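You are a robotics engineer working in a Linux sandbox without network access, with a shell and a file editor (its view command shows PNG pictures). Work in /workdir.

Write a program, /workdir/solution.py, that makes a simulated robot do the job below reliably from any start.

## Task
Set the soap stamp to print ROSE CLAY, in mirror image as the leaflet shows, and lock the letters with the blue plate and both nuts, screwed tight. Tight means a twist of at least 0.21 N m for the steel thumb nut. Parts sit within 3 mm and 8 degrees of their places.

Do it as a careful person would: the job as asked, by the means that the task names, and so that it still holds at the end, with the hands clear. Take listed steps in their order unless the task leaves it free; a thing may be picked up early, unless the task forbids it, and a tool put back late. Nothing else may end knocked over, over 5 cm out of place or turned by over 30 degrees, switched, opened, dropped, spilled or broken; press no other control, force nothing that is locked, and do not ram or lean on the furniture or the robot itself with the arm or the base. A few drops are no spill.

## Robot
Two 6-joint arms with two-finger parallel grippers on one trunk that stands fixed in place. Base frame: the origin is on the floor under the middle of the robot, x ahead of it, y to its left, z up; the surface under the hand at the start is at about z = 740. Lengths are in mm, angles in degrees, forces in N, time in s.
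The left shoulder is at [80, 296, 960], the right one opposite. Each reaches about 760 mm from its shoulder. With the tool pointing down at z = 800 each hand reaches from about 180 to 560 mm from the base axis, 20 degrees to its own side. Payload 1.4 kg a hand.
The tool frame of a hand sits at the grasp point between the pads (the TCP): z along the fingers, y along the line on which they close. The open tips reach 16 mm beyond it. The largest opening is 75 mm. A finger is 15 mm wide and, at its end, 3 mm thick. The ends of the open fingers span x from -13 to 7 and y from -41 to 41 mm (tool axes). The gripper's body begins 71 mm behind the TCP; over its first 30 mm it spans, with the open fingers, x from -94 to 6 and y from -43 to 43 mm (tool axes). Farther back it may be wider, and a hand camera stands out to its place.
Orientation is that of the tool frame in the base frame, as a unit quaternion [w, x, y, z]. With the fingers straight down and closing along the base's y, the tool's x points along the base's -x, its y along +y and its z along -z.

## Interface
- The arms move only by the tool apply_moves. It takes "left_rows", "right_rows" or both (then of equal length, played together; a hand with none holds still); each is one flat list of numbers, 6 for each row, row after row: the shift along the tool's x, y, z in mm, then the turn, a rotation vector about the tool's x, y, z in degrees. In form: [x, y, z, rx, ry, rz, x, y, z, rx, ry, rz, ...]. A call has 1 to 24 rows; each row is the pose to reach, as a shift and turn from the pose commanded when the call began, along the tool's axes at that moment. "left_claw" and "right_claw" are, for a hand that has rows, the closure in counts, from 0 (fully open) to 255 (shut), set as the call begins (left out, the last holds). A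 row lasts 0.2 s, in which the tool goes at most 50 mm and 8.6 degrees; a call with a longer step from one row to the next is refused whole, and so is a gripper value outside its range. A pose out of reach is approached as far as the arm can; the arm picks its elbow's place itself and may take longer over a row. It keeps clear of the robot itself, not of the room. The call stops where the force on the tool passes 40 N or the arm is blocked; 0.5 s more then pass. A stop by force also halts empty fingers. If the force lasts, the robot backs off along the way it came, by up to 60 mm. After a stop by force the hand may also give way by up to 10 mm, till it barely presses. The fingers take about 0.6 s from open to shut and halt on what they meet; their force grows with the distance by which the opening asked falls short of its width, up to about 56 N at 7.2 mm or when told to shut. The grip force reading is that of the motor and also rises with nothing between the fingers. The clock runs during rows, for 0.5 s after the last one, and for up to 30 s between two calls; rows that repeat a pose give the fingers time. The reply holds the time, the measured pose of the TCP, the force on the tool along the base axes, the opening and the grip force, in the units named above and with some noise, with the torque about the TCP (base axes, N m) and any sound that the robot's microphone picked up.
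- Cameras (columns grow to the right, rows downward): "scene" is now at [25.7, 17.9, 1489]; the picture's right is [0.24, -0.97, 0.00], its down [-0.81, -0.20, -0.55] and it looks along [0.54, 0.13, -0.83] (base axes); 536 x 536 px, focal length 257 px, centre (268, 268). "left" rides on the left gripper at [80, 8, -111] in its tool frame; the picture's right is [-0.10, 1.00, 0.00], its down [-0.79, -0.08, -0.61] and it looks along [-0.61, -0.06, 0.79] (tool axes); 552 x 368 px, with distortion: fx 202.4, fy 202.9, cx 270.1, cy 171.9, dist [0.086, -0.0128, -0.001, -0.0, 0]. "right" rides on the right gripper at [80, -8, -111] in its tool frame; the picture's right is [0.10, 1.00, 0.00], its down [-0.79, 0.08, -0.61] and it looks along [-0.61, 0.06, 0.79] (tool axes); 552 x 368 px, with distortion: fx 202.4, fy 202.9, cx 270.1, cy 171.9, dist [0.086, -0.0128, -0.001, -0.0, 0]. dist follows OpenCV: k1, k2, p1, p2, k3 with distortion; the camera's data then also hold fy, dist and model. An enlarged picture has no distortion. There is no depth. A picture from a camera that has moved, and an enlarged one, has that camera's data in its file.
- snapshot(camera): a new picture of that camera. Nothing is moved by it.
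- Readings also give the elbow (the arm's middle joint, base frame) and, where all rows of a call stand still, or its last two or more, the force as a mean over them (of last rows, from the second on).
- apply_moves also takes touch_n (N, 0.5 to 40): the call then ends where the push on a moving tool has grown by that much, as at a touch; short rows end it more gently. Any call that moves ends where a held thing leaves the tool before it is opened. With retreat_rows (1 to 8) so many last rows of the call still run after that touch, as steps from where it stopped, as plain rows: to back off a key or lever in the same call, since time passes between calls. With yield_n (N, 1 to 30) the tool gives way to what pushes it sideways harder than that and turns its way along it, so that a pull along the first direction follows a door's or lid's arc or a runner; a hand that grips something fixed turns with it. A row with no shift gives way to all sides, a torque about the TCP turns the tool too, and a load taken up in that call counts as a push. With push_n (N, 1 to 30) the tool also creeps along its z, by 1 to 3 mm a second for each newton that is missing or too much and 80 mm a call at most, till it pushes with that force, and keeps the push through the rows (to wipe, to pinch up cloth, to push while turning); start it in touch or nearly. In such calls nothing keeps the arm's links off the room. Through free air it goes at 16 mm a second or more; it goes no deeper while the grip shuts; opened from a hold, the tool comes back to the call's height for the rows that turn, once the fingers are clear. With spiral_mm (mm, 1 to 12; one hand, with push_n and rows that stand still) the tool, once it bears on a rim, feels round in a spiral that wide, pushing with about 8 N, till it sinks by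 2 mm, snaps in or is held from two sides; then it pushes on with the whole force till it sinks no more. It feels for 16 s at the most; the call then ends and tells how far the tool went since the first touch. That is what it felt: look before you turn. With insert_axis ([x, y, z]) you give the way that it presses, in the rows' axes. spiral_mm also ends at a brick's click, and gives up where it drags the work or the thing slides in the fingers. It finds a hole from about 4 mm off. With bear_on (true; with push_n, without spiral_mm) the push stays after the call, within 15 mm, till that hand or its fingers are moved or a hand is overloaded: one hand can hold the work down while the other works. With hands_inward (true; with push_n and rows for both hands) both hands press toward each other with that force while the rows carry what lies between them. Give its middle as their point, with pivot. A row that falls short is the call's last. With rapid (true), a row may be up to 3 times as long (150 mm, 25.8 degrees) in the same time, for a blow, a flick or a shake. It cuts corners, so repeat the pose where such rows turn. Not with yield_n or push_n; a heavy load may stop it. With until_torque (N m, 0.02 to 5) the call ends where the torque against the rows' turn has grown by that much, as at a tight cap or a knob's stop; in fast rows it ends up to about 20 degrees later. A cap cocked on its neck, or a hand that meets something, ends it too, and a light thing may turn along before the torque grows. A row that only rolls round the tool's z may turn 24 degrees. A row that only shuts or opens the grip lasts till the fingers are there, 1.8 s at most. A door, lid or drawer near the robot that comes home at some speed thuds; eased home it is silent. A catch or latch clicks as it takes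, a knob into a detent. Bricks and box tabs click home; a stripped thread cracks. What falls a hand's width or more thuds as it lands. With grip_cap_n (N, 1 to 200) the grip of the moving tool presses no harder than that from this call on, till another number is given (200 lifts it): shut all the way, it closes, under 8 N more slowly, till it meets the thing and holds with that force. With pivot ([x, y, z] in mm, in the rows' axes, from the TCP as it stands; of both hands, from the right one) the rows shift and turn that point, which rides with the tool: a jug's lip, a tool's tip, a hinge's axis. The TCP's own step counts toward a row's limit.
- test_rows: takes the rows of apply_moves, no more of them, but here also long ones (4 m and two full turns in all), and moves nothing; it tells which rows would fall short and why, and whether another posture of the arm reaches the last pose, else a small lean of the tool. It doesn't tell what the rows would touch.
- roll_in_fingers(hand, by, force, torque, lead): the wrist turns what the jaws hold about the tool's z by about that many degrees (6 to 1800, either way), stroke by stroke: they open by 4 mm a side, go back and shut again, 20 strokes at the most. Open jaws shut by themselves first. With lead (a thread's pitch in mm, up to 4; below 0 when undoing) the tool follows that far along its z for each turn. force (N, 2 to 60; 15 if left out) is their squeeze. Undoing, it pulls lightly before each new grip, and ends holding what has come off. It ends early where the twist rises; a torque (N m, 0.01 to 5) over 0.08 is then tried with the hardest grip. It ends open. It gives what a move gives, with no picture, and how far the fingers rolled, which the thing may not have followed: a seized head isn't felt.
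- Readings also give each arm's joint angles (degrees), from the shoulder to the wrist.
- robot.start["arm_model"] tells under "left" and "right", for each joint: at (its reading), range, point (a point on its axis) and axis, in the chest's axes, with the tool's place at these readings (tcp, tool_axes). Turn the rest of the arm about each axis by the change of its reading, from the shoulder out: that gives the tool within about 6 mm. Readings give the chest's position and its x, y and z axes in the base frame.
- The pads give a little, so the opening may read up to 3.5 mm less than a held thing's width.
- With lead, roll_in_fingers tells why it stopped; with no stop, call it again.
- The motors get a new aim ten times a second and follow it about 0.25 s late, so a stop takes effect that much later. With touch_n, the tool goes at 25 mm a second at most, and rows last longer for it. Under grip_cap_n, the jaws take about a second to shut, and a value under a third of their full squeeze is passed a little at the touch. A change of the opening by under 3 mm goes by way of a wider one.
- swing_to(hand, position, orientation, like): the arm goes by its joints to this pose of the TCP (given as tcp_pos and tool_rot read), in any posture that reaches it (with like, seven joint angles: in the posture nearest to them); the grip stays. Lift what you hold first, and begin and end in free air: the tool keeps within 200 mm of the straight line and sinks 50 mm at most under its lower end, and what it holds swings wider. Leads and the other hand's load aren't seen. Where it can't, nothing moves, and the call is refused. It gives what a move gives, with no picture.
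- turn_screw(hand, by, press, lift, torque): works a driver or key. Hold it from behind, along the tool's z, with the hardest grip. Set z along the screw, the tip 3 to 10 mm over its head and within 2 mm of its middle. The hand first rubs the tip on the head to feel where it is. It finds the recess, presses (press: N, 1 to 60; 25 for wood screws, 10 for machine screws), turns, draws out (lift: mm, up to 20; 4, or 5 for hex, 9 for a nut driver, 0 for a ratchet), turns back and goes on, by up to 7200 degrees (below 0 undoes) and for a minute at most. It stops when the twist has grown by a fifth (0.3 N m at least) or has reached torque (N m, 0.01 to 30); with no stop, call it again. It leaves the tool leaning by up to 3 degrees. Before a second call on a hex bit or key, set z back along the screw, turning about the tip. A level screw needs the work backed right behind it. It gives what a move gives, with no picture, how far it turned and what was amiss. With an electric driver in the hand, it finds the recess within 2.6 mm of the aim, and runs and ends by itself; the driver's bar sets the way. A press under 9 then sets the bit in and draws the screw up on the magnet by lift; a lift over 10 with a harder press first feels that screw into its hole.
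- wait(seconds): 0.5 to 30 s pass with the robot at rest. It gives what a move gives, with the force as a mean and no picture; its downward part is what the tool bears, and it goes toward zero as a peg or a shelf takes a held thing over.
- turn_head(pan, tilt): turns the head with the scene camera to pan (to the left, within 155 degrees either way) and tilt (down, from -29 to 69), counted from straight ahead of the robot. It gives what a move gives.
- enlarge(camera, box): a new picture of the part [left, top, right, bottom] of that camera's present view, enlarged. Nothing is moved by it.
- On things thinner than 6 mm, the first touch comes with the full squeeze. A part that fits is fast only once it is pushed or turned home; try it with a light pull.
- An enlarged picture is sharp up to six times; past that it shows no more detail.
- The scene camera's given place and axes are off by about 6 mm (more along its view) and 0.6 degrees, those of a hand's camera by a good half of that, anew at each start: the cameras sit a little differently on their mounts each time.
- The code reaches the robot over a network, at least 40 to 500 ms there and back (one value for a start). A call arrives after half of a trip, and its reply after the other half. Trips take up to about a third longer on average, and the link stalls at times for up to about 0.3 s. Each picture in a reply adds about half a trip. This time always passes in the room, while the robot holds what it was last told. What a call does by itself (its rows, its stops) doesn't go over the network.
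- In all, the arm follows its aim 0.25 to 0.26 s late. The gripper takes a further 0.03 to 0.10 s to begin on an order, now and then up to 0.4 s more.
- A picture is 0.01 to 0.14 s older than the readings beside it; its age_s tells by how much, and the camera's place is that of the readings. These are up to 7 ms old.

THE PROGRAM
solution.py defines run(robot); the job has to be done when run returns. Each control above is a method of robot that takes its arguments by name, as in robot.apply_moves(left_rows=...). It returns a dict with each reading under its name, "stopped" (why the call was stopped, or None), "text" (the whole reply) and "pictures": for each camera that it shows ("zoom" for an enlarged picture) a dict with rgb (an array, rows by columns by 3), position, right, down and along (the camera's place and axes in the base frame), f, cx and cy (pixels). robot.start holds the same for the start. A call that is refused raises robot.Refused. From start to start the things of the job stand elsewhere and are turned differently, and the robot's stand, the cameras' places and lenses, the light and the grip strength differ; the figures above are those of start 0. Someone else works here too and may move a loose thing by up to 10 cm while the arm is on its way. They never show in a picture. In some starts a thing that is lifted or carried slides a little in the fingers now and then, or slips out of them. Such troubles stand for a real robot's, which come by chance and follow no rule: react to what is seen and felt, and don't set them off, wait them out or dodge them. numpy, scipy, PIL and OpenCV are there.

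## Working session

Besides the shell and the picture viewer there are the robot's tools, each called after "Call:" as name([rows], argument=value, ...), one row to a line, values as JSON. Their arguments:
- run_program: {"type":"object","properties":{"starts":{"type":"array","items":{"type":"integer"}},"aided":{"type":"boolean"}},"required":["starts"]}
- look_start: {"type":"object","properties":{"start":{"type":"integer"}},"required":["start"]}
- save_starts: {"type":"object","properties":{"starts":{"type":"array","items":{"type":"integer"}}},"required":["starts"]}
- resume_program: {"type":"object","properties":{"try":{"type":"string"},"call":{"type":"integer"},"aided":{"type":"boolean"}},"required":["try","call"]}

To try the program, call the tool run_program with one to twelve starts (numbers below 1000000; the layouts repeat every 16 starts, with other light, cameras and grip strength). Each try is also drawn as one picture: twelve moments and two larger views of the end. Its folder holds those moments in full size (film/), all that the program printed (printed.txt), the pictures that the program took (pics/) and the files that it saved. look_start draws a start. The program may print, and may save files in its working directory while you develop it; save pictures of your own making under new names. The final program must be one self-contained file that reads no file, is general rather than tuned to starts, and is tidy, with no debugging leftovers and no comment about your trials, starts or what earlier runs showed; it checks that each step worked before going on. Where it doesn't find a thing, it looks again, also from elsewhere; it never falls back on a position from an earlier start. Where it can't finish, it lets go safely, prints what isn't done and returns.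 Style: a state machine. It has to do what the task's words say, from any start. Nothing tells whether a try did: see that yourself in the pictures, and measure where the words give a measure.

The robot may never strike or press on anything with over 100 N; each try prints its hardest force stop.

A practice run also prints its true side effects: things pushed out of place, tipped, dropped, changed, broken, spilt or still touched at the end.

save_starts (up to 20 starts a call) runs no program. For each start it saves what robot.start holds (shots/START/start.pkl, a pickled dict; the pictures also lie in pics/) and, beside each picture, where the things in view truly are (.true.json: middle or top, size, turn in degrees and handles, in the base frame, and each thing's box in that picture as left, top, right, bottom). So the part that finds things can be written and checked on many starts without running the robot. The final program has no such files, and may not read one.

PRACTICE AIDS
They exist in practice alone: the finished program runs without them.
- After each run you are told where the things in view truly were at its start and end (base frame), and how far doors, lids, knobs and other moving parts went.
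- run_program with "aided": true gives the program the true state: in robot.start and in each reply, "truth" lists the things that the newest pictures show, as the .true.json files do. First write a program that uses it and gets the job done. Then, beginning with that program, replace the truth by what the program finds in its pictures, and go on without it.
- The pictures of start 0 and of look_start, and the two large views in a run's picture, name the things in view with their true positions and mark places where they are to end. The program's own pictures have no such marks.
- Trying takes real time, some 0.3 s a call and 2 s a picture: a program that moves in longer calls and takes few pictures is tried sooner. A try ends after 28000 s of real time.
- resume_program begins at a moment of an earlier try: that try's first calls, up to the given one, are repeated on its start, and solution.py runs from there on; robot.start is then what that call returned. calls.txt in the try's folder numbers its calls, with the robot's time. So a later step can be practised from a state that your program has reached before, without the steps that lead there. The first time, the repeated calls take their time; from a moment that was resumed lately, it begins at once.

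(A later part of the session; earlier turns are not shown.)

```bash
cd /workdir; cat src/d_arm.py
```

```text
# ---------------------------------------------------------------- kinematics

JOINT_LIMITS = np.array([[-148, 173], [-88, 118], [24, 175], [-88, 88], [2, 178], [-118, 118]], float)
UPPER_ARM, FOREARM, FOREARM_BEND = 264.0, np.hypot(245, 60), np.degrees(np.arctan2(60, 245))
WRIST_LINK, TCP_IN_WRIST = 74.0, np.array([44.0, 0.0, 166.3])
JOINT_STIFFNESS = np.array([80, 75, 75, 12, 11, 10])  # N m per radian


def forward(side, q):
    """The tool's pose at these joint angles; side is 1 for the left arm and -1 for the right one."""
    return (shift(60, 300 * side, 960) @ turn(Z, -side * q[0]) @ shift(x=20) @ turn(Y, q[1]) @ shift(z=UPPER_ARM)
            @ turn(Y, q[2] - 90) @ shift(245, 0, 60) @ turn(Y, q[3] + 90) @ shift(z=WRIST_LINK)
            @ turn(X, side * (90 - q[4])) @ turn(Z, -side * q[5]) @ shift(*TCP_IN_WRIST))


def joints_for(side, T):
    """Joint angles for a tool pose, or None where it lies too far away."""
    wrist = T[:3, 3] - T[:3, :3] @ TCP_IN_WRIST - (60, 300 * side, 960)
    azimuth = np.arctan2(wrist[1], wrist[0])
    out, across = np.array([np.cos(azimuth), np.sin(azimuth), 0]), np.array([-np.sin(azimuth), np.cos(azimuth), 0])
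    along = T[:3, 2]
    lean, pitch = np.arcsin(np.clip(along @ across, -1, 1)), np.arctan2(-along[2], along @ out)
    ahead, up = wrist @ out - WRIST_LINK * np.cos(pitch) - 20, wrist[2] + WRIST_LINK * np.sin(pitch)
    span = np.hypot(ahead, up)
    if not 20 < span < UPPER_ARM + FOREARM:
        return None
    shoulder = np.arctan2(ahead, up) - np.arccos((UPPER_ARM ** 2 + span ** 2 - FOREARM ** 2) / (2 * UPPER_ARM * span))
    elbow = np.arccos((span ** 2 - UPPER_ARM ** 2 - FOREARM ** 2) / (2 * UPPER_ARM * FOREARM)) + np.radians(FOREARM_BEND)
    unrolled = -(out * np.sin(pitch) + Z * np.cos(pitch))
    roll = np.arctan2(T[:3, 0] @ np.cross(along, unrolled), T[:3, 0] @ unrolled)
    return np.degrees([-side * azimuth, shoulder, elbow, pitch - shoulder - elbow + np.pi / 2,
                       np.pi / 2 + side * lean, -side * roll])


def joint_room(side, T):
    """How many degrees the nearest joint is from its end at this pose; below zero when out of reach."""
    q = joints_for(side, T)
    return -99.0 if q is None else min((q - JOINT_LIMITS[:, 0]).min(), (JOINT_LIMITS[:, 1] - q).min())


def pressing(side, T, force):
    """The aim at which the soft joints put this force on whatever keeps the tool at the pose."""
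    q = joints_for(side, T)
    if q is None:
        return T
    levers = np.array([forward(side, q + d)[:3, 3] - T[:3, 3] for d in 0.1 * np.eye(6)]) / 1000 / np.radians(0.1)
    return forward(side, q + np.degrees(levers @ force / JOINT_STIFFNESS))


def downward(yaw, tilt=0.0):
    """Fingers down, closing across the heading yaw, and leaning so that they point that way by tilt."""
    return turn(Z, yaw) @ turn(Y, 180 - tilt)


def between(A, B, share):
    step = twist(inv(A) @ B)
    return A @ untwist(step * share)


# ---------------------------------------------------------------- an arm

class Trouble(Exception):
    """A step did not go as it should."""


class Link:
    """The robot's controls together with the latest readings."""

    def __init__(self, robot):
        self.robot, self.readings = robot, robot.start
        START.append(robot.start)  # DEV

    def __call__(self, control, **arguments):
        reply = getattr(self.robot, control)(**arguments)
        LOG.append((control, arguments, reply))  # DEV
        if 'clock' in reply:
            self.readings = reply
        return reply


def camera_pose(picture):
    u, _, v = np.linalg.svd(np.c_[picture['right'], picture['down'], picture['along']])
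    return pose(picture['position'], u @ v)


def table_colour(picture):
    """The commonest bright, slightly warm colour of a picture."""
    rgb = np.asarray(picture['rgb'], np.float32)[::3, ::3].reshape(-1, 3)
    bright = rgb[rgb.sum(1) > 0.75 * np.percentile(rgb.sum(1), 75)]
    bright = bright[bright.max(1) < 250] if (bright.max(1) < 250).sum() > 50 else bright
    return np.median(bright / bright.mean(1, keepdims=True), 0) * np.median(bright.mean(1))


class Errors:
    """How far the tool truly lies from its reading: a Gaussian process over offsets of the joints, of the
    base and of the hand, and a rest that changes slowly from pose to pose."""

    REST = np.array([4, 4, 2.5, .2, .2, .2])

    def __init__(self, side):
        self.side, self.seen = side, []
        self.offsets, self.places, self.weights = np.zeros(24), np.zeros((0, 12)), np.zeros((0, 6))

    def features(self, T):
        wrist, shoulder = T[:3, 3] - T[:3, :3] @ TCP_IN_WRIST, np.array([60, 300 * self.side, 960])
        out = unit((wrist - shoulder) * (1, 1, 0))
        across = np.array([-out[1], out[0], 0])
        link = unit(T[:3, 2] - across * (T[:3, 2] @ across))
        axes = np.array([Z, across, across, across, np.cross(across, link), T[:3, 2]]) * np.c_[[.8, .8, .8, 2, 2, 2]]
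        hinges = np.array([shoulder, shoulder, shoulder + UPPER_ARM * Z, wrist - WRIST_LINK * link, wrist, wrist])
        columns = np.zeros((4, 6, 6))
        columns[0] = np.c_[np.radians(np.cross(axes, T[:3, 3] - hinges)), axes]
        for block, (frame, mm, degrees) in zip(columns[1:], ((np.eye(3), 5, .4), (T[:3, :3].T, 1.5, .5),
                                                             (np.array([out, across, Z]), 5, 1.5))):
            block[:3, :3], block[3:, 3:] = mm * frame, degrees * frame
        return columns.reshape(24, 6).T, np.r_[T[:3, 3] / 120, T[:3, :3].ravel() / 1.2]

    def add(self, reading, error, spread):
        self.seen = self.seen[-59:] + [(*self.features(reading), error, spread)]
        linear, self.places, errors, spreads = (np.array(column) for column in zip(*self.seen))
        linear, nearness = linear.reshape(-1, 24), np.exp(-.5 * norm(self.places[:, None] - self.places) ** 2)
        K = linear @ linear.T + np.kron(nearness, np.diag(self.REST)) + block_diag(*spreads)
        weights = np.linalg.solve(K, errors.ravel())
        self.offsets, self.weights = linear.T @ weights, weights.reshape(-1, 6)

    def at(self, reading):
        linear, place = self.features(reading)
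        return linear @ self.offsets + self.REST * (np.exp(-.5 * norm(self.places - place) ** 2) @ self.weights)


class Arm:
    """One arm. Its poses are true ones: the readings put right by what its camera has seen."""

    def __init__(self, link, name):
        self.link, self.name, self.side = link, name, 1 if name == 'left' else -1
        picture = link('snapshot', camera=name)['pictures'][name]
        self.lens = picture['f'], np.array([picture['cx'], picture['cy']]), np.array(picture['rgb'].shape[1::-1])
        self.mount = inv(self.reading) @ camera_pose(picture)
        self.white = table_colour(picture)
        self.aim = self.reading
        self.errors = Errors(self.side)
        self.parked_at, self.fingers_found = None, False

    def read(self, what):
        return self.link.readings[f'{self.name}_{what}']

    @property
    def reading(self):
        w, x, y, z = self.read('tool_rot')
        return pose(self.read('tcp_pos'), Rotation.from_quat([x, y, z, w]).as_matrix())

    @property
    def opening(self):
        return self.read('opening')

    @property
    def joints(self):
        return np.delete(self.read('joint angles'), 2)

    def true_pose(self, reading):
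        error = self.errors.at(reading)
        return pose(reading[:3, 3] + error[:3], turn(error[3:])[:3, :3] @ reading[:3, :3])

    def reading_for(self, T):
        reading = T
        for _ in range(2):
            error = self.errors.at(reading)
            reading = pose(T[:3, 3] - error[:3], turn(-error[3:])[:3, :3] @ T[:3, :3])
        return reading

    @property
    def tool(self):
        return self.true_pose(self.reading)

    def learn(self, fit, known, doubt):
        """A part seen at the fit's pose is known to lie elsewhere, give or take the doubt along its axes."""
        reading, tool = self.reading, known @ inv(fit.T) @ self.tool
        axes, lever = known[:3, :3], tool[:3, 3] - known[:3, 3]
        effect = np.block([[axes, np.radians(np.cross(axes.T, lever).T)], [np.zeros((3, 3)), axes]])
        spread = 4 * np.linalg.inv(fit.information + 1e-3 * np.eye(6)) + np.diag(np.square(doubt))
        say('   innovation', np.r_[tool[:3, 3] - self.tool[:3, 3], twist(tool @ inv(self.tool))[3:]])  # DEV
        self.errors.add(reading, np.r_[tool[:3, 3] - reading[:3, 3], twist(tool @ inv(reading))[3:]],
                        effect @ spread @ effect.T)

    def play(self, aims, opening=None, **options):
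        """Run through these aims (in terms of the readings), one row each or as many as the step needs."""
        degrees = 21.0 if options.get('rapid') else 8.2
        aims = [row for A, B in zip([self.aim] + aims, aims) for row in self.line(A, B, 48.0, degrees)]
        if opening is not None:
            options[f'{self.name}_claw'] = int(round(np.clip(255 * (1 - opening / 75), 0, 255)))
        self.parked_at = None
        for part in np.array_split(np.arange(len(aims)), -(-len(aims) // 24)):
            rows = [float(v) for i in part for v in twist(inv(self.aim) @ aims[i])]
            reply = self.link('apply_moves', **{f'{self.name}_rows': rows}, **options)
            self.aim = aims[part[-1]]
            trace(self, reply)  # DEV
            if 'out of reach' in reply['text']: say('REACH', reply['text'][reply['text'].index('out of reach'):][:300])  # DEV
            if reply['stopped'] or ('out of reach' in reply['text'] and f'row {len(part)}' in reply['text']):
                self.aim = self.reading
            if reply['stopped']:
                if 'until_torque' in options and 'torque' in reply['stopped']:
                    break
                raise Trouble(reply['stopped'])
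        return reply

    def line(self, start, end, step=45.0, degrees=8.0):
        size = twist(inv(start) @ end)
        count = int(max(1, np.ceil(norm(size[:3]) / step), np.ceil(norm(size[3:]) / degrees)))
        return [between(start, end, (i + 1) / count) for i in range(count)]

    def raised(self, T, height):
        """The pose at no less than this height, drawn in toward the shoulder as far as the joints need."""
        T = shift(z=max(0.0, height - T[2, 3])) @ T
        inward = unit(((60, 300 * self.side, 0) - T[:3, 3]) * (1, 1, 0))
        drawn = [shift(*(inward * d)) @ T for d in range(0, 200, 3)]
        return next((P for P in drawn if joint_room(self.side, P) > 0.5), T)

    def arc(self, start, end, height):
        """Rows from one pose to another by way of the joints, no lower than this height."""
        a, b = joints_for(self.side, start), joints_for(self.side, end)
        if a is None or b is None:
            return self.line(start, end)
        fine = [self.raised(forward(self.side, a + (b - a) * s), height) for s in np.linspace(0, 1, 61)]
        sizes = np.array([twist(inv(A) @ B) for A, B in zip(fine, fine[1:])])
        effort = np.r_[0, np.cumsum(np.maximum(norm(sizes[:, :3]) / 44, norm(sizes[:, 3:]) / 7.7) + 1e-6)]
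        count = int(np.ceil(effort[-1]))
        at = np.interp(np.arange(1, count) * effort[-1] / count, effort, np.arange(61))
        return [between(fine[int(i)], fine[int(i) + 1], i % 1) for i in at] + [end]

    def move(self, T):
        self.play([self.reading_for(T)] * 2)

    def travel(self, T, height, rest=2, **options):
        """Up to this height, across and down to the pose."""
        end = self.reading_for(T)
        above = [self.raised(P, height) for P in (self.aim, end)]
        aims = [above[0]] * 2 * bool(above[0][2, 3] > self.aim[2, 3] + 1) + self.arc(above[0], above[1], height)
        if above[1][2, 3] > end[2, 3] + 1:
            aims += [above[1], end]
        return self.play(aims + [end] * rest, **options)

    @property
    def lag(self):
        """How far the aim lies beyond where the tool has come to rest."""
        return (self.aim[:3, 3] - self.reading[:3, 3]).clip(-6, 6)

    def descend(self, T, tolerance=2.2):
        """Across and straight down to the pose, making up for the lag; how far off the tool ends."""
        end = self.reading_for(T)
        for attempt in range(3):
            goal = shift(*self.lag) @ end
            above = self.raised(goal, self.aim[2, 3])
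            aims = [self.aim] + [above] * 2 * (attempt == 0)
            self.play(aims[1:] + self.line(aims[-1], goal, 12) + [goal])
            if norm(self.reading[:3, 3] - end[:3, 3]) < tolerance:
                break
        return norm(self.reading[:3, 3] - end[:3, 3])

    def rise(self, height, opening=None, **options):
        """Set the jaws, if told to, and then go straight up to this height."""
        low, high = self.raised(self.aim, min(height, self.aim[2, 3] + 20)), self.raised(self.aim, height)
        wait = [self.aim] * (0 if opening is None else 3)
        return self.play(wait + self.line(self.aim, low, 10) + [high, high], opening, **options)

    def slacken(self):
        """Stop pushing sideways."""
        goal = pose(np.r_[self.reading[:2, 3], self.aim[2, 3]], self.aim[:3, :3])
        if norm(goal[:3, 3] - self.aim[:3, 3]) > 4:
            self.play([goal, goal])

    def look(self, points, margin=8, hide_fingers=True):
        """An enlarged picture of the place where these points lie."""
        f, centre, size = self.lens
        seen = carry(inv(self.tool @ self.mount), points)
        pixels = f * seen[:, :2] / np.maximum(seen[:, 2:], 30) + centre
        low, high = np.maximum(pixels.min(0) - margin, 0), np.minimum(pixels.max(0) + margin, size)
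        half = np.clip(((high - low) / size).max(), 1 / 6, 0.9) * size / 2
        middle = np.clip((low + high) / 2, half, size - half)
        box = [int(v) for v in np.r_[middle - half, middle + half].round()]
        picture = self.link('enlarge', camera=self.name, box=box)['pictures']['zoom']
        view = View(picture, self.tool @ self.mount, self.white)
        for hull in finger_hulls(self.opening) if hide_fingers else []:
            view.hide(carry(self.tool, hull))
        return view

    def find_fingers(self):
        """Put right where the camera sits on the hand, by its picture of the open fingers."""
        shape, tool = finger_shape(self.opening), self.tool
        view = self.look(carry(tool, shape.at), 14, hide_fingers=False)
        sight = self.mount[:3, 2]
        found = search_edges(view, shape, [tool @ shift(*(sight * d)) for d in range(-10, 7, 2)], 45)
        fit = fit_edges([view], shape, found[0][1], [8, 8, 8, .05, .05, .05], prior=tool)
        say('fingers', self.name, twist(inv(tool) @ fit.T), fit.support)  # DEV
        if fit.support > 0.6:
            self.mount, self.fingers_found = inv(fit.T) @ view.camera, True
```

```bash
cd /workdir; cat src/f_plan.py
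```

```text
# ---------------------------------------------------------------- things and the room round them

SOLIDS = {'holder': [corners((-92, -38, 0), (92, 38, HOLDER_TOP + 2))]
          + [corners((x - 4, -4, 0), (x + 4, 4, STUD_TOP)) for x in (STUD_X, -STUD_X)],
          'rest': [corners((x - 6, -36, 0), (x + 6, 36, REST_TOP)) for x in (50, -50)],
          'block': [corners((-7, -9, 0), (7, 9, LETTER_TOP))],
          'plate': [corners((-88, -29, 0), (88, 29, PLATE_TOP))],
          'nut': [corners((-13, -13, 0), (13, 13, NUT_TOP))]}


class Part:
    """A thing on the table. Once it is in its place on the holder, seat is its pose there."""

    def __init__(self, name, kind, T, seat=None):
        self.name, self.kind, self.T, self.seat = name, kind, T, seat

    @property
    def solids(self):
        return [carry(self.T, solid) for solid in SOLIDS[self.kind]]

    @property
    def corners(self):
        return np.vstack(self.solids)

    @property
    def place(self):
        return self.T[:3, 3]

    @property
    def upright(self):
        return tilt_of(self.T) < 25


class Obstacles:
    """Solids, each taken as an upright box that reaches down to the table."""

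    def __init__(self, solids):
        boxes = [cv2.minAreaRect(np.float32(solid[:, :2])) for solid in solids]
        self.middles, self.halves = (np.array([box[i] for box in boxes]).reshape(-1, 2) / (i + 1) for i in (0, 1))
        self.axes = np.array([turn(Z, box[2])[:2, :2] for box in boxes]).reshape(-1, 2, 2)
        self.tops = np.array([solid[:, 2].max() for solid in solids])

    def gaps(self, points):
        """How near each box comes to each point."""
        local = (points[None, :, :2] - self.middles[:, None]) @ self.axes
        return np.maximum((np.abs(local) - self.halves[:, None]).max(2), points[:, 2] - self.tops[:, None])

    def clearance(self, points, floor=0.0):
        return self.gaps(points)[self.tops > floor + 3].min(initial=99.0)


def grid(low, high, pitch):
    sides = [np.linspace(a, b, int(np.ceil(abs(b - a) / pitch)) + 1) for a, b in zip(low, high)]
    return np.array(list(itertools.product(*sides)))


@functools.lru_cache
def hand_points(opening):
    """Points on the fingers, the gripper's body and the camera, in the tool's frame."""
    depths, backs, widths = np.array(FINGER[::-1]).T
    points = [grid((-105, -43, -71), (6, 43, -71), 15), grid((-105, -43, -101), (-105, 43, -71), 15),
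              grid((68, -32, -123), (92, 32, -99), 13)]
    for z, side in itertools.product((16, 11, 5, -2, -11, -22, -34, -46, -58), (1, -1)):
        inner, outer = opening / 2, opening / 2 + np.interp(z, depths, widths)
        points.append(grid((np.interp(z, depths, backs), side * inner, z), (7, side * outer, z), 12))
    return np.vstack(points)


def about(point, R):
    return shift(*point) @ R @ shift(*-np.asarray(point, float))


# ---------------------------------------------------------------- ways to hold a part

PAD = 11.0
Grip = collections.namedtuple('Grip', 'width openings heights offsets twists tilt')
GRIPS = {'block': Grip(13.3, (36, 24), (23.5, 21), (0,), (0, 12, -12, 24, -24), 18),
         'nut': Grip(28.2, (50, 40), (11, 9), (0,), (0,), 10),
         'plate': Grip(57.5, (75,), (3, 3), (0, 25, -25, 68, -68), (0, 9, -9, 18, -18), 10)}
TILTS = (-32, -15, 0, 10, 20, 30, 40, 48, 56)
Grasp = collections.namedtuple('Grasp', 'cost tool hold opening')


def lowest(tool, opening=30):
    return carry(tool, hand_points(opening))[:, 2].min()


def grasps(part):
    """Ways to take a part: the tool's pose, and the part's pose in the tool once the jaws have squared it."""
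    grip, T = GRIPS[part.kind], part.T
    floor = part.corners[:, 2].min() + (-0.5 if part.kind == 'plate' else 1.5)
    turns = {'block': range(0, 360, 90), 'plate': (0, 180), 'nut': range(0, 360, 20)}[part.kind]
    for quarter, offset, tilt in itertools.product(turns, grip.offsets, TILTS):
        across, point = T[:3, :3] @ turn(Z, quarter)[:3, 1], carry(T, (offset, 0, grip.heights[not part.upright]))
        if abs(across[2]) > 0.35 or (part.upright and tilt < 0):
            continue
        tool = shift(*point) @ downward(np.degrees(np.arctan2(-across[0], across[1])), tilt) @ shift(z=-PAD)
        raised = max(0.0, floor - lowest(tool))
        if raised > 7:
            continue
        tool = shift(z=raised) @ tool
        squared = about(point, turn(np.cross(across, tool[:3, 1]), np.degrees(1))) @ T
        hold = inv(tool) @ squared @ turn(Z, quarter if part.kind == 'nut' else 0)
        for twisted, opening in itertools.product(grip.twists, grip.openings):
            cost = (abs(tilt - grip.tilt) / 25 + (twisted / 16) ** 2 + abs(offset) / 40
                    + 1.5 * (opening != grip.openings[0]))
            yield Grasp(cost, about(point, turn(Z, twisted)) @ tool, hold, opening)


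def tilt_in(hold):
    """The tool's tilt when the part that it holds stands upright."""
    return np.degrees(np.arctan2(-hold[0, 2], -hold[2, 2]))


def standing(hold, T):
    """The tool's pose that stands the held part at this pose, or so near upright that it rights itself."""
    tool, lean = T @ inv(hold), np.clip(tilt_in(hold), -32, 52) - tilt_in(hold)
    if abs(lean) > 20:
        return None
    edge = T[:3, 3] - 8 * np.sign(lean) * np.cross(tool[:3, 1], Z)
    return about(edge, turn(tool[:3, 1], -lean)) @ tool


# ---------------------------------------------------------------- ways into the holder
# A way is a row of poses in the holder's frame, from where the part hovers to where it is pressed home.

def seats(part):
    if part.kind == 'nut':
        return [shift(x, 0, HOLDER_TOP + PLATE_TOP) for x in (STUD_X, -STUD_X)]
    if part.kind == 'plate':
        return [flat(0, 0, HOLDER_TOP, half) for half in (0, 180)]
    halves = (0, 180) if part.name in 'OS' else (0,)
    return [flat(*POCKETS[part.name], HOLDER_TOP - POCKET_DEPTH, half) for half in halves]


def block_way(seat, toward):
    """One corner of the foot dips into the pocket and is pushed into the pocket's corner; then the block
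    is righted and sinks."""
    corner = np.r_[np.array(toward) * (7, 9), 0]
    keys = [(1, -3, 6), (1, -3, 2), (1, -3, -2), (1, -3, -5.5), (1, -3, -5.5), (1, 1, -6), (1, 6, -7), (1, 6, -7),
            (.7, 6, -8), (.35, 5, -9), (0, 5, -10), (0, 2, -14), (0, 0, -17), (0, 0, -17)]
    return [shift(*(seat[:2, 3] + push * np.array(toward)), HOLDER_TOP + z)
            @ about(corner, turn((-8 * toward[1], 10 * toward[0], 0), lean)) @ pose(axes=seat[:3, :3])
            for lean, push, z in keys]


def plate_way(seat, side):
    """One long bar goes down beside a row of letters and is drawn against it; then the plate is levelled
    and shaken down over the studs."""
    keys = [(14, 0, 3, 48), (14, 0, 3, 43), (14, 0, 3, 38), (14, 0, 3, 35), (14, 0, 3, 35), (14, 3, -2, 34),
            (14, -4, -6, 33), (12, 4, -7, 32), (9, -4, -7, 32), (6, 4, -6, 32), (3, -4, -5, 32), (0, 0, -3, 32),
            (0, 7, 0, 31), (0, 0, 2, 30), (0, -7, 0, 29), (0, 0, -2, 27), (0, 5, 0, 24), (0, -5, 0, 21),
            (0, 0, 0, 17), (0, 0, 0, 17)]
    return [shift(x, side * y, z) @ about((0, side * 24.5, 0), turn(X, -side * roll)) @ pose(axes=seat[:3, :3])
            for roll, x, y, z in keys]


def nut_way(seat, start, sweep):
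    """The nut is pressed on the stud's end and turned."""
    keys = [(0, 8), (0, 3), (0, -2), (0, -5)] + [(a, -5) for a in np.linspace(0, sweep, int(sweep / 7.5) + 2)]
    return [flat(*seat[:2, 3], STUD_TOP + z, start - a) for a, z in keys]


def distance(side, places):
    return norm(np.asarray(places)[..., :2] - (60, 300 * side))


def strain(arm, tool):
    """The cost of working at this pose: small where the joints have room, endless where they have not."""
    if joint_room(arm.side, tool) < -15:
        return np.inf
    reading = arm.reading_for(tool)
    out = 8 * unit((reading[:3, 3] - (60, 300 * arm.side, 0)) * (1, 1, 0))
    room = min(joint_room(arm.side, shift(*(out + up * Z)) @ reading) for up in (0, 25))
    return np.inf if room < 1.5 else max(0.0, 20 - room) ** 2 / 150


def stroke(arm, axis, hold):
    """The heading at which a stroke on a nut at this place begins, and how far it can turn."""
    outward = np.degrees(np.arctan2(axis[1] - 300 * arm.side, axis[0] - 60))
    free = [a for a in range(0, 101, 20)
            if all(strain(arm, flat(*axis, outward + s * a) @ inv(hold)) < np.inf for s in (1, -1))]
    half = max((a for i, a in enumerate(free) if a == 20 * i), default=0)
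    return outward + half, 2 * half


# ---------------------------------------------------------------- what to do with a part

Move = collections.namedtuple('Move', 'cost arm grasp spot')
Way = collections.namedtuple('Way', 'cost seat poses')
NOWHERE = Move(np.inf, None, None, None)


def cheapest(options, default=None):
    return min((option for option in options if option.cost < np.inf), key=lambda option: option.cost, default=default)


class Planner:
    """Plans for one part among the others. Tool poses at which something went wrong before cost more."""

    def __init__(self, arms, part, parts, holder, setbacks=(), keep_free=()):
        self.arms, self.part, self.H, self.setbacks, self.keep_free = arms, part, holder, setbacks, keep_free
        self.others = [other for other in parts if other is not part]
        self.obstacles = Obstacles([solid for other in self.others for solid in other.solids])
        self.known_ways = {}

    def shunned(self, arm, tool):
        return 2.0 * sum(by is arm and norm(twist(inv(T) @ tool) / [30, 30, 30, 7, 7, 7]) < 1 for by, T in self.setbacks)

    def effort(self, arm, tool, opening, floor=TABLE):
        """The cost of having the open hand at this pose."""
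        cost = strain(arm, tool)
        if cost < np.inf:
            gap = self.obstacles.clearance(carry(tool, hand_points(opening)), floor)
            cost += np.inf if gap < -2 else max(0.0, 10 - gap) ** 2 / 20 + self.shunned(arm, tool)
        return cost

    def ways(self, arm, hold):
        part, tilt = self.part, tilt_in(hold)
        taken = [other.seat[:3, 3] for other in self.others if other.seat is not None and other.kind == part.kind]
        if abs(hold[1, 1]) < 0.9 or not (5 if part.kind == 'block' else -8) < tilt < (43 if part.kind == 'plate' else 33):
            return
        for seat in seats(part):
            if part.kind == 'block':
                for toward in itertools.product((1, -1), repeat=2):
                    crowded = any(norm(place - seat[:3, 3] - 19 * toward[0] * X) < 1 for place in taken)
                    yield 4.0 * crowded, seat, block_way(seat, toward)
            elif part.kind == 'plate':
                yield from ((abs(tilt) / 20, seat, plate_way(seat, side)) for side in (1, -1))
            elif not any(norm(place - seat[:3, 3]) < 1 for place in taken):
                start, sweep = stroke(arm, carry(self.H, seat[:3, 3] + 8 * Z), hold)
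                if sweep >= 120:
                    yield (200 - sweep) / 40, seat, nut_way(seat, start - yaw_of(self.H), sweep)

    def way(self, arm, hold):
        """The best way for this arm to put the part in its place, held like that."""
        key = (arm.name,) + tuple(np.round(hold[:3].ravel(), 1))
        if key not in self.known_ways:
            options = []
            for cost, seat, poses in self.ways(arm, hold):
                first, last = (self.H @ P @ inv(hold) for P in (poses[0], poses[-1]))
                options.append(Way(cost + max(strain(arm, first), strain(arm, last)) + self.shunned(arm, first), seat, poses))
            self.known_ways[key] = cheapest(options, Way(np.inf, None, None))
        return self.known_ways[key]

    def picks(self):
        """The best way for each arm to come by each hold."""
        best, floor = {}, self.part.corners[:, 2].min()
        for grasp, arm in itertools.product(list(grasps(self.part)), self.arms):
            key = (arm.name,) + tuple(np.round(grasp.hold[:3].ravel(), 1))
            if grasp.cost < best.get(key, NOWHERE).cost:
                cost = grasp.cost + self.effort(arm, grasp.tool, grasp.opening, floor)
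                best[key] = cheapest([best.get(key, NOWHERE), Move(cost, arm, grasp, None)], NOWHERE)
        return sorted((move for move in best.values() if move.arm), key=lambda move: move.cost)

    def direct(self, picks):
        return cheapest([move._replace(cost=move.cost + self.way(move.arm, move.grasp.hold).cost) for move in picks],
                        NOWHERE)

    def by_the_table(self, picks):
        """Where to stand the part so that it can then be taken to its place."""
        upright = Part(self.part.name, self.part.kind, shift(z=TABLE))
        finals = {(arm.name,) + tuple(np.round(grasp.hold[:3].ravel(), 1)):
                  Move(grasp.cost + self.way(arm, grasp.hold).cost, arm, grasp, None)
                  for grasp in reversed(list(grasps(upright))) for arm in self.arms}
        finals, picks = ([move for arm in self.arms for move in sorted(
            (m for m in moves if m.arm is arm and m.cost < np.inf), key=lambda m: m.cost)[:6]]
            for moves in (finals.values(), [m for m in picks if standing(m.grasp.hold, np.eye(4)) is not None]))
        if not picks:
            return NOWHERE
        spots = grid((270, -420, TABLE), (540, 460, TABLE), 22)
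        crowd = Obstacles([solid for other in self.others for solid in other.solids] + list(self.keep_free))
        room = crowd.gaps(spots - 99 * Z).min(0)
        awkward = sum(np.min([m.cost + (distance(m.arm.side, spots) - 420).clip(0) / 40 for m in moves], 0)
                      for moves in (picks, finals) if moves)
        awkward = awkward + (75 - room).clip(0) / 20 + (norm(spots - self.H[:3, 3]) + norm(spots - self.part.place)) / 500
        found = []
        for i in [i for i in awkward.argsort() if room[i] > 38][:60]:
            options = [self.through(flat(*spots[i], yaw), picks, finals, crowd) for yaw in range(0, 360, 30)]
            found += [move._replace(cost=move.cost + awkward[i] / 2) for move in options if move.arm]
            if len(found) > 12:
                break
        return cheapest(found, NOWHERE)

    def through(self, T, picks, finals, crowd):
        body = carry(T, grid(*SOLIDS[self.part.kind][0][[0, -2]], 10))
        if crowd.clearance(body - 99 * Z) < 22 or body[:, 0].min() < AREA[0, 0] + 45:
            return NOWHERE
        after = 0.0
        if finals:
            after = min(m.cost + self.effort(m.arm, T @ inv(m.grasp.hold), m.grasp.opening) for m in finals)
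        if after == np.inf:
            return NOWHERE
        headings = range(0, 360, 60) if self.part.kind == 'nut' else (0,)
        tools = [(m, T @ turn(Z, a), standing(m.grasp.hold, T @ turn(Z, a))) for m in picks for a in headings]
        return cheapest([m._replace(cost=m.cost + after + self.effort(m.arm, tool, m.grasp.opening), spot=spot)
                         for m, spot, tool in tools], NOWHERE)

    def best(self, picks):
        """Straight to its place where that goes well, else by way of a spot on the table."""
        direct = self.direct(picks)
        if direct.cost < 3.5:
            return direct
        detour = self.by_the_table(picks)
        return cheapest([direct, detour._replace(cost=detour.cost / 2 + 2.5)], NOWHERE)


# ---------------------------------------------------------------- bringing the holder within reach

Drag = collections.namedtuple('Drag', 'cost arm tools poses blockers')
TRAIL, WORK_REACH = 115.0, 500.0


def overreach(H, reach):
    """By how much the pockets and the studs lie farther from the shoulders than this, at the worst."""
    pockets, studs = carry(H, corners((-29, -17, 0), (29, 17, 0))), carry(H, [(x, 0, 0) for x in (STUD_X, -STUD_X)])
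    return max(min(distance(side, pockets).max() for side in (1, -1)),
               np.minimum(distance(1, studs), distance(-1, studs)).max()) - reach


def trailed(H, end, heading, length):
    """The holder's poses, 10 mm apart, while the stud at this end is drawn along a straight line."""
    stud, along, poses = carry(H, (end * STUD_X, 0, 0)), end * H[:3, 0], [H]
    step = 10 * turn(Z, heading)[:3, 0]
    for _ in range(int(length / 10)):
        stud, along = stud + step, unit(step + TRAIL * along)
        poses.append(flat(*(stud - STUD_X * along), np.degrees(np.arctan2(end * along[1], end * along[0]))))
    return poses


def plan_drag(arms, holder, parts, movable):
    """How to draw the holder nearer by a stud, and which of the movable parts are in the way."""
    loose = [part for part in parts if part is not holder and part.seat is None]
    points = [np.vstack([grid(*solid[[0, -2]], 12) for solid in SOLIDS[part.kind]]) for part in loose]
    owner = np.repeat(np.arange(len(loose)), [len(p) for p in points])
    points = np.vstack([carry(part.T, p) for part, p in zip(loose, points)] + [np.zeros((0, 3))])
    options = []
    for end, heading in itertools.product((1, -1), range(0, 360, 12)):
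        poses, blockers = trailed(holder.T, end, heading, 300), set()
        pushed = max(0.0, -end * holder.T[:3, 0] @ turn(Z, heading)[:3, 0])
        gaps = [(np.abs(carry(inv(P), points)[:, :2]) - (92, 38)).max(1) for P in poses]
        for i, P in enumerate(poses[1:], 1):
            blockers |= {loose[k] for k in owner[gaps[i] < np.minimum(gaps[0] - 0.5, 12 + 0.6 * i)]}
            if blockers - set(movable) or carry(P, SOLIDS['holder'][0])[:, 0].min() < AREA[0, 0] + 40 or pushed * i > 5:
                break
            handed = sum(min(distance(side, part.place) - 540, 1) > 0 or distance(side, P[:3, 3]) > WORK_REACH - 35
                         for part in movable for side in [max((1, -1), key=lambda s: -distance(s, part.place))])
            cost = (max(0.0, overreach(P, WORK_REACH - 25)) / 4 + max(0.0, overreach(P, WORK_REACH - 70)) / 50 + i / 12
                    + abs(wrap(yaw_of(P) - yaw_of(holder.T))) / 60 + 2 * pushed + len(blockers) + 0.4 * handed)
            if overreach(P, 0) < overreach(holder.T, 0) - 15:
                options.append((cost, end, poses[:i + 1], sorted(blockers, key=lambda part: part.name)))
    for cost, end, poses, blockers in sorted(options, key=lambda option: option[0])[:200]:
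        drags = []
        for arm, heading, tilt in itertools.product(arms, range(0, 360, 30), (10, 20, 30, 40)):
            hold = shift(end * STUD_X, 0, HOLDER_TOP + 8) @ downward(heading, tilt) @ shift(z=-PAD)
            tools = [P @ hold for P in poses]
            drags.append(Drag(tilt / 20 + max(strain(arm, tools[i]) for i in (0, len(tools) // 2, -1)), arm, tools,
                              poses, blockers))
        if cheapest(drags):
            return cheapest(drags)
    return None
```

```bash
cd /workdir; cat src/b_vision.py src/g_stock.py
```

```text
# ---------------------------------------------------------------- edge models

DARK, BRASS, RED, BLUE, ANY = range(5)
CONTRAST = np.array([[-.33, -.34, -.33], [1, 0, -1], [1, -1, 0], [-.8, 0, .8], [0, 0, 0]], np.float32)


class Shape:
    """Points on the edges of a part, each with the edge's direction, the way into the surface that it
    bounds, that surface's colour against what lies beyond, and the faces that must or must not be seen."""

    def __init__(self):
        self.rows = []

    def line(self, a, b, inward, colour, seen=Z, unseen=(0, 0, 0), pitch=3.0, trim=0.8, weight=1.0, tag=0):
        a, b = np.array(a, float), np.array(b, float)
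        length, along = norm(b - a), unit(b - a)
        count = max(1, int(round((length - 2 * trim) / pitch)))
        step = (length - 2 * trim) / count
        for i in range(count):
            self.rows.append(np.r_[a + along * (trim + step * (i + .5)), along * step, inward, seen, unseen,
                                   colour, weight, tag])

    def frame(self, centre, half_x, half_y, side, colour, **more):
        for sign in (1, -1):
            for out, along, reach, half in ((X, Y, half_x, half_y), (Y, X, half_y, half_x)):
                middle = np.array(centre, float) + sign * reach * out
                self.line(middle - half * along, middle + half * along, -side * sign * out, colour, **more)

    def ring(self, centre, radius, side, colour, count, **more):
        for a in np.arange(count) * 2 * np.pi / count:
            out, along = np.array([np.cos(a), np.sin(a), 0]), np.array([-np.sin(a), np.cos(a), 0])
            middle, half = np.array(centre, float) + radius * out, min(np.pi / count, .15) * radius
            self.line(middle - half * along, middle + half * along, -side * out, colour, trim=0, pitch=99, **more)

    def done(self):
        rows = np.array(self.rows)
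        self.at, self.along, self.inward, self.seen, self.unseen = (rows[:, i:i + 3] for i in range(0, 15, 3))
        self.colour, self.weight, self.tag = rows[:, 15].astype(int), rows[:, 16], rows[:, 17].astype(int)
        return self


# ---------------------------------------------------------------- pictures

class View:
    """A picture without distortion, in colours that make the table grey, with its camera's pose."""

    def __init__(self, picture, camera, white):
        self.rgb = np.asarray(picture['rgb'], np.float32) / white
        self.f, self.centre = picture['f'], np.array([picture['cx'], picture['cy']]) - 0.5
        self.camera = camera
        self.size = np.array(self.rgb.shape[1::-1])
        self.free = np.ones(self.rgb.shape[:2], np.uint8)

    def crop(self, low, high):
        low, high = np.clip(low, 0, self.size - 8).astype(int), np.clip(high, 8, self.size).astype(int)
        part, box = copy.copy(self), np.s_[low[1]:max(high[1], low[1] + 8), low[0]:max(high[0], low[0] + 8)]
        part.rgb, part.free, part.centre = self.rgb[box], self.free[box].copy(), self.centre - low
        part.size = np.array(part.free.shape[::-1])
        return part

    def around(self, points, margin):
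        at = self.project(points)
        return self.crop(at.min(0) - margin, at.max(0) + margin)

    def coloured(self, colour):
        """The mask of the pixels that have this colour."""
        r, g, b = cv2.GaussianBlur(self.rgb, (0, 0), 1.0).transpose(2, 0, 1) + 0.04
        red = r > 2.2 * g
        return ({BRASS: (r > 2.0 * b) & (g > 1.5 * b) & ~red, RED: red, BLUE: (b > 2.6 * r) & (b > 1.3 * g)}[colour]
                & (self.free > 0)).astype(np.uint8)

    def pixels(self, points):
        """Pixels of points given in the camera's frame."""
        return self.f * points[..., :2] / np.maximum(points[..., 2:], 1.0) + self.centre

    def project(self, points):
        return self.pixels(carry(inv(self.camera), points))

    def on_level(self, pixels, z):
        rays = np.concatenate([(pixels - self.centre) / self.f, np.ones(np.shape(pixels)[:-1] + (1,))], -1)
        rays = rays @ self.camera[:3, :3].T
        return self.camera[:3, 3] + rays * (z - self.camera[2, 3]) / np.minimum(rays[..., 2:], -1e-3)

    def paint(self, mask, points, value, grow=0):
        hull = cv2.convexHull(np.clip(self.project(points), -5000, 5000).round().astype(np.int32))
        cv2.fillConvexPoly(mask, hull, value)
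        if grow:
            cv2.polylines(mask, [hull], True, value, 2 * grow + 1)

    def hide(self, points, grow=2):
        """Leave out what the hull of these points covers."""
        self.paint(self.free, points, 0, grow)

    def shows(self, pixels, margin=3):
        inside = ((pixels > margin) & (pixels < self.size - 1 - margin)).all(-1)
        at = np.clip(pixels, 0, self.size - 1).round().astype(int)
        return inside & (self.free[at[..., 1], at[..., 0]] > 0)

    def sample(self, pixels, image=None):
        image = self.rgb if image is None else image
        points = np.asarray(pixels, np.float32).reshape(-1, 2)
        padded = np.vstack([points, np.zeros((-len(points) % 1024, 2), np.float32)]).reshape(-1, 1024, 2)
        got = cv2.remap(image, padded, None, cv2.INTER_LINEAR, borderMode=cv2.BORDER_REPLICATE)
        return got.reshape(-1, *image.shape[2:])[:len(points)].reshape(pixels.shape[:-1] + image.shape[2:])


def visible_edges(view, shape, T):
    """Indices, pixels, image directions and inward image normals of the edge points that the view shows."""
    C = inv(view.camera) @ T
    sight = unit(inv(C)[:3, 3] - shape.at)
    points = carry(C, shape.at)
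    at = view.pixels(points)
    index = np.flatnonzero(((shape.seen * sight).sum(1) > 0.03) & ((shape.unseen * sight).sum(1) <= 0)
                           & view.shows(at))
    at, points = at[index], points[index]
    along = view.pixels(points + shape.along[index] @ C[:3, :3].T) - at
    normal = unit(along[:, ::-1] * [-1, 1])
    inward = view.pixels(points + 0.1 * shape.inward[index] @ C[:3, :3].T) - at
    return index, at, along, normal * np.where((inward * normal).sum(1) < 0, -1, 1)[:, None]


def edge_strength(change, level, colour):
    """How well a change of colour across an edge, at this brightness, agrees with the expected one."""
    signed = np.einsum('n...c,nc->n...', change, CONTRAST[colour])
    unsigned = np.hypot(change.mean(-1), 1.5 * (change[..., 0] - change[..., 2]))
    either = (colour == ANY).reshape((-1,) + (1,) * (signed.ndim - 1))
    return np.where(either, unsigned, signed) / (level + 0.12)


def find_edges(view, at, along, normal, colour, reach):
    """Offset along the normal (pixels) and strength of the best edge near each point."""
    step = max(0.5, reach / 12)
    offsets = np.arange(-int(reach / step) - 4, int(reach / step) + 5) * step
    spots = (at[:, None, None] + offsets[None, :, None, None] * normal[:, None, None]
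             + np.linspace(-.45, .45, 7)[None, None, :, None] * along[:, None, None])
    profile = view.sample(spots).mean(2)
    change = (profile[:, 4:] + profile[:, 3:-1] - profile[:, 1:-3] - profile[:, :-4]) / 2
    offsets = offsets[2:-2]
    strength = edge_strength(change, profile.mean((1, 2))[:, None], colour)
    peak = (strength[:, 1:-1] >= strength[:, :-2]) & (strength[:, 1:-1] >= strength[:, 2:])
    best = 1 + (peak * np.sqrt(strength[:, 1:-1].clip(0)) * np.exp(-.5 * (offsets[1:-1] / reach) ** 2)).argmax(1)
    before, top, after = (strength[np.arange(len(at)), best + i] for i in (-1, 0, 1))
    nudge = (0.5 * (after - before) / np.maximum(2 * top - before - after, 1e-6)).clip(-1, 1)
    return offsets[best] + nudge * step, np.where((top >= before) & (top >= after), top, 0).clip(0)


class Fit:
    def __init__(self, T, support, count, information):
        self.T, self.support, self.count, self.information = T, support, count, information


def fit_edges(views, shape, start, spread, prior=None, reaches=(10, 6, 4, 2.5, 2, 2)):
    """The pose that lays the shape's edges on those of the pictures. The spread (mm and degrees in the
    part's own axes) tells how far it may lie from the prior pose."""
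    T, prior, stiffness = start, start if prior is None else prior, np.diag(1 / np.square(spread))
    support, count, information = 0.0, 0, np.zeros((6, 6))
    for reach in reaches:
        slopes, offsets, weights, notes = [], [], [], []
        for view in views:
            index, at, along, normal = visible_edges(view, shape, T)
            if len(index) == 0:
                continue
            offset, strength = find_edges(view, at, along, normal, shape.colour[index], reach)
            moved = [view.project(carry(T @ untwist(d), shape.at[index])) - at for d in 0.01 * np.eye(6)]
            slopes.append(np.stack([(m * normal).sum(1) * 100 for m in moved], 1))
            offsets.append(offset)
            weights.append(np.c_[shape.weight[index], strength ** 2 / (strength ** 2 + 0.04 ** 2)])
            notes.append((view, index, at, normal, offset, strength))  # DEV
        if not slopes:
            return Fit(start, 0.0, 0, information)
        J, offset, (importance, clarity) = np.vstack(slopes), np.concatenate(offsets), np.vstack(weights).T
        apart, step = twist(inv(T) @ prior), np.zeros(6)
        for width in np.geomspace(reach, max(0.6, reach / 4), 5):
            w = importance * clarity / (1 + ((offset - J @ step) / width) ** 2) ** 2
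            information = J.T @ (J * w[:, None]) / (width + 0.6) ** 2
            step = np.linalg.solve(information + stiffness, J.T @ (w * offset) / (width + 0.6) ** 2 + stiffness @ apart)
        T = T @ untwist(step)
        support = np.average(clarity * (np.abs(offset - J @ step) < 1.5), weights=importance)
        count = len(offset)
    fit = Fit(T, support, count, information)
    fit.notes = notes  # DEV
    return fit


def search_edges(view, shape, guesses, reach, blur=2.0):
    """Slide the shape's outline over the picture from each guess; the poses found, the best first."""
    smooth = cv2.GaussianBlur(view.rgb, (0, 0), blur)
    level = cv2.GaussianBlur(view.rgb.mean(2), (0, 0), 2 * blur)
    slope = np.dstack([cv2.Sobel(smooth, cv2.CV_32F, *d, scale=blur * 2.5 / 8) for d in ((1, 0), (0, 1))])
    slope *= (view.free / (level + 0.12))[..., None]
    steps = np.arange(-int(reach / blur), int(reach / blur) + 1) * blur
    slides = np.stack(np.meshgrid(steps, steps), -1).reshape(-1, 2)
    slides = slides[norm(slides) <= reach + 1e-6]
    everywhere = copy.copy(view)
    everywhere.free = np.ones_like(view.free)
    found = []
    for T in guesses:
        index, at, _, normal = visible_edges(everywhere, shape, T)
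        if len(index) < 8:
            continue
        keep = np.linspace(0, len(index) - 1, min(len(index), 120)).astype(int)
        index, at, normal = index[keep], at[keep], normal[keep].astype(np.float32)
        spots = (at[:, None] + slides[None]).round().astype(int)
        both = slope[spots[..., 1].clip(0, view.size[1] - 1), spots[..., 0].clip(0, view.size[0] - 1)]
        change = both[..., :3] * normal[:, None, :1] + both[..., 3:] * normal[:, None, 1:]
        strength = edge_strength(change, 0.88, shape.colour[index])
        score = np.average(strength / (np.abs(strength) + 0.15), 0, shape.weight[index])
        C = inv(view.camera) @ T
        C[:2, 3] += slides[score.argmax()] * C[2, 3] / view.f
        found.append((score.max(), view.camera @ C, T))
    return sorted(found, key=lambda f: -f[0])


def blobs(mask, smallest):
    """The pixels of each connected piece of a mask, the largest first."""
    count, labels, stats, _ = cv2.connectedComponentsWithStats(mask)
    pieces = []
    for i in sorted(range(1, count), key=lambda i: -stats[i, 4]):
        left, top, width, height, area = stats[i]
        if area >= smallest:
            pieces.append(np.argwhere(labels[top:top + height, left:left + width] == i)[:, ::-1] + (left, top))
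    return pieces


# ---------------------------------------------------------------- taking stock

WORDS, SPARE_LETTERS, NUTS = 'ROSECLAY', 'KT', ('nut 1', 'nut 2')


def levelled(T, z):
    return flat(*T[:2, 3], z, yaw_of(T))


def cover_up(view, part, grow=3):
    for solid in part.solids:
        view.hide(solid, grow)


def name_blocks(found, letters):
    """Give each block that was found the letter that suits the whole set best."""
    table = np.array([[max(scores[letter, q] for q in range(4)) for letter in letters] for _, scores in found])
    for i, k in zip(*linear_sum_assignment(-table.reshape(len(found), len(letters)))):
        (T, scores), letter = found[i], letters[k]
        if table[i, k] > max(0.6, max(scores.values()) - 0.12):
            yield Part(letter, 'block', T @ turn(Z, 90 * max(range(4), key=lambda q: scores[letter, q])))


def seated_nut(view, H, seat):
    """The pose of the nut on this stud, if there is one."""
    fits = [fit_edges([view], SHAPES['nut'], H @ seat @ shift(z=z), [.7, .7, 4, .2, .2, .01], reaches=(4, 3, 2, 2))
            for z in (0, 4, 8)]
    fit = max(fits, key=lambda fit: fit.support)
    face = view.project(carry(fit.T, [(9 * np.cos(a), 9 * np.sin(a), NUT_TOP) for a in np.arange(0, 6.2, .4)]))
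    blue = view.sample(face, view.coloured(BLUE).astype(np.float32)).mean()
    say('   stud', seat[0, 3], fit.support, blue, twist(inv(H @ seat) @ fit.T)[:3])  # DEV
    return fit.T if fit.support > 0.6 and blue < 0.3 else None


def take_stock(view, before, held):
    """All the parts that the picture shows, by name, but for the one that is held."""
    fit = find_holder(view, [before['holder'].T] if 'holder' in before else [])
    if fit is None or fit.support < 0.5:
        return {}
    view.camera = shift(z=TABLE - fit.T[2, 3]) @ view.camera
    H = levelled(fit.T, TABLE)
    parts = [Part('holder', 'holder', H)]

    for letter in WORDS:
        block = Part(letter, 'block', H)
        block.seat = seats(block)[0]
        block.T = H @ block.seat
        if letter != held and shows_letter(view, block.T, letter, slack=2):
            parts.append(block)

    fit = find_plate(view) if held != 'plate' else None
    if fit is not None and fit.support > 0.5:
        plate, off = Part('plate', 'plate', fit.T), inv(H) @ fit.T
        say('   plate', fit.support, twist(off))  # DEV
        if norm(off[:2, 3]) < 4 and abs(wrap(yaw_of(off), 180)) < 3 and off[2, 3] < HOLDER_TOP + 7:
            plate.seat = seats(plate)[0]
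            plate.T = H @ plate.seat
        elif tilt_of(fit.T) < 3 and fit.T[2, 3] < TABLE + REST_TOP + 8 and norm(off[:2, 3]) > 50:
            on_rest = fit.T[2, 3] > TABLE + REST_TOP / 2
            plate.T = levelled(resting(view, fit.T, shift(z=TABLE + REST_TOP * on_rest)), TABLE + REST_TOP * on_rest)
            if on_rest:
                before = {**before, 'rest': Part('rest', 'rest', shift(z=-REST_TOP) @ plate.T)}
        parts.append(plate)
    parts += [before['rest']] if 'rest' in before else []

    nuts = [name for name in NUTS if name != held]
    for seat in seats(Part('nut', 'nut', H)) if any(p.kind == 'plate' and p.seat is not None for p in parts) else []:
        T = seated_nut(view, H, seat)
        if T is not None and nuts:
            parts.append(Part(nuts.pop(0), 'nut', T, seat))

    for part in parts:
        cover_up(view, part)
    letters = [letter for letter in WORDS + SPARE_LETTERS if letter != held and all(p.name != letter for p in parts)]
    parts += name_blocks(find_blocks(view), letters)
    parts += [Part(name, 'nut', levelled(fit.T, TABLE)) for name, fit in zip(nuts, find_nuts(view))] if nuts else []
    return {part.name: part for part in parts}
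```

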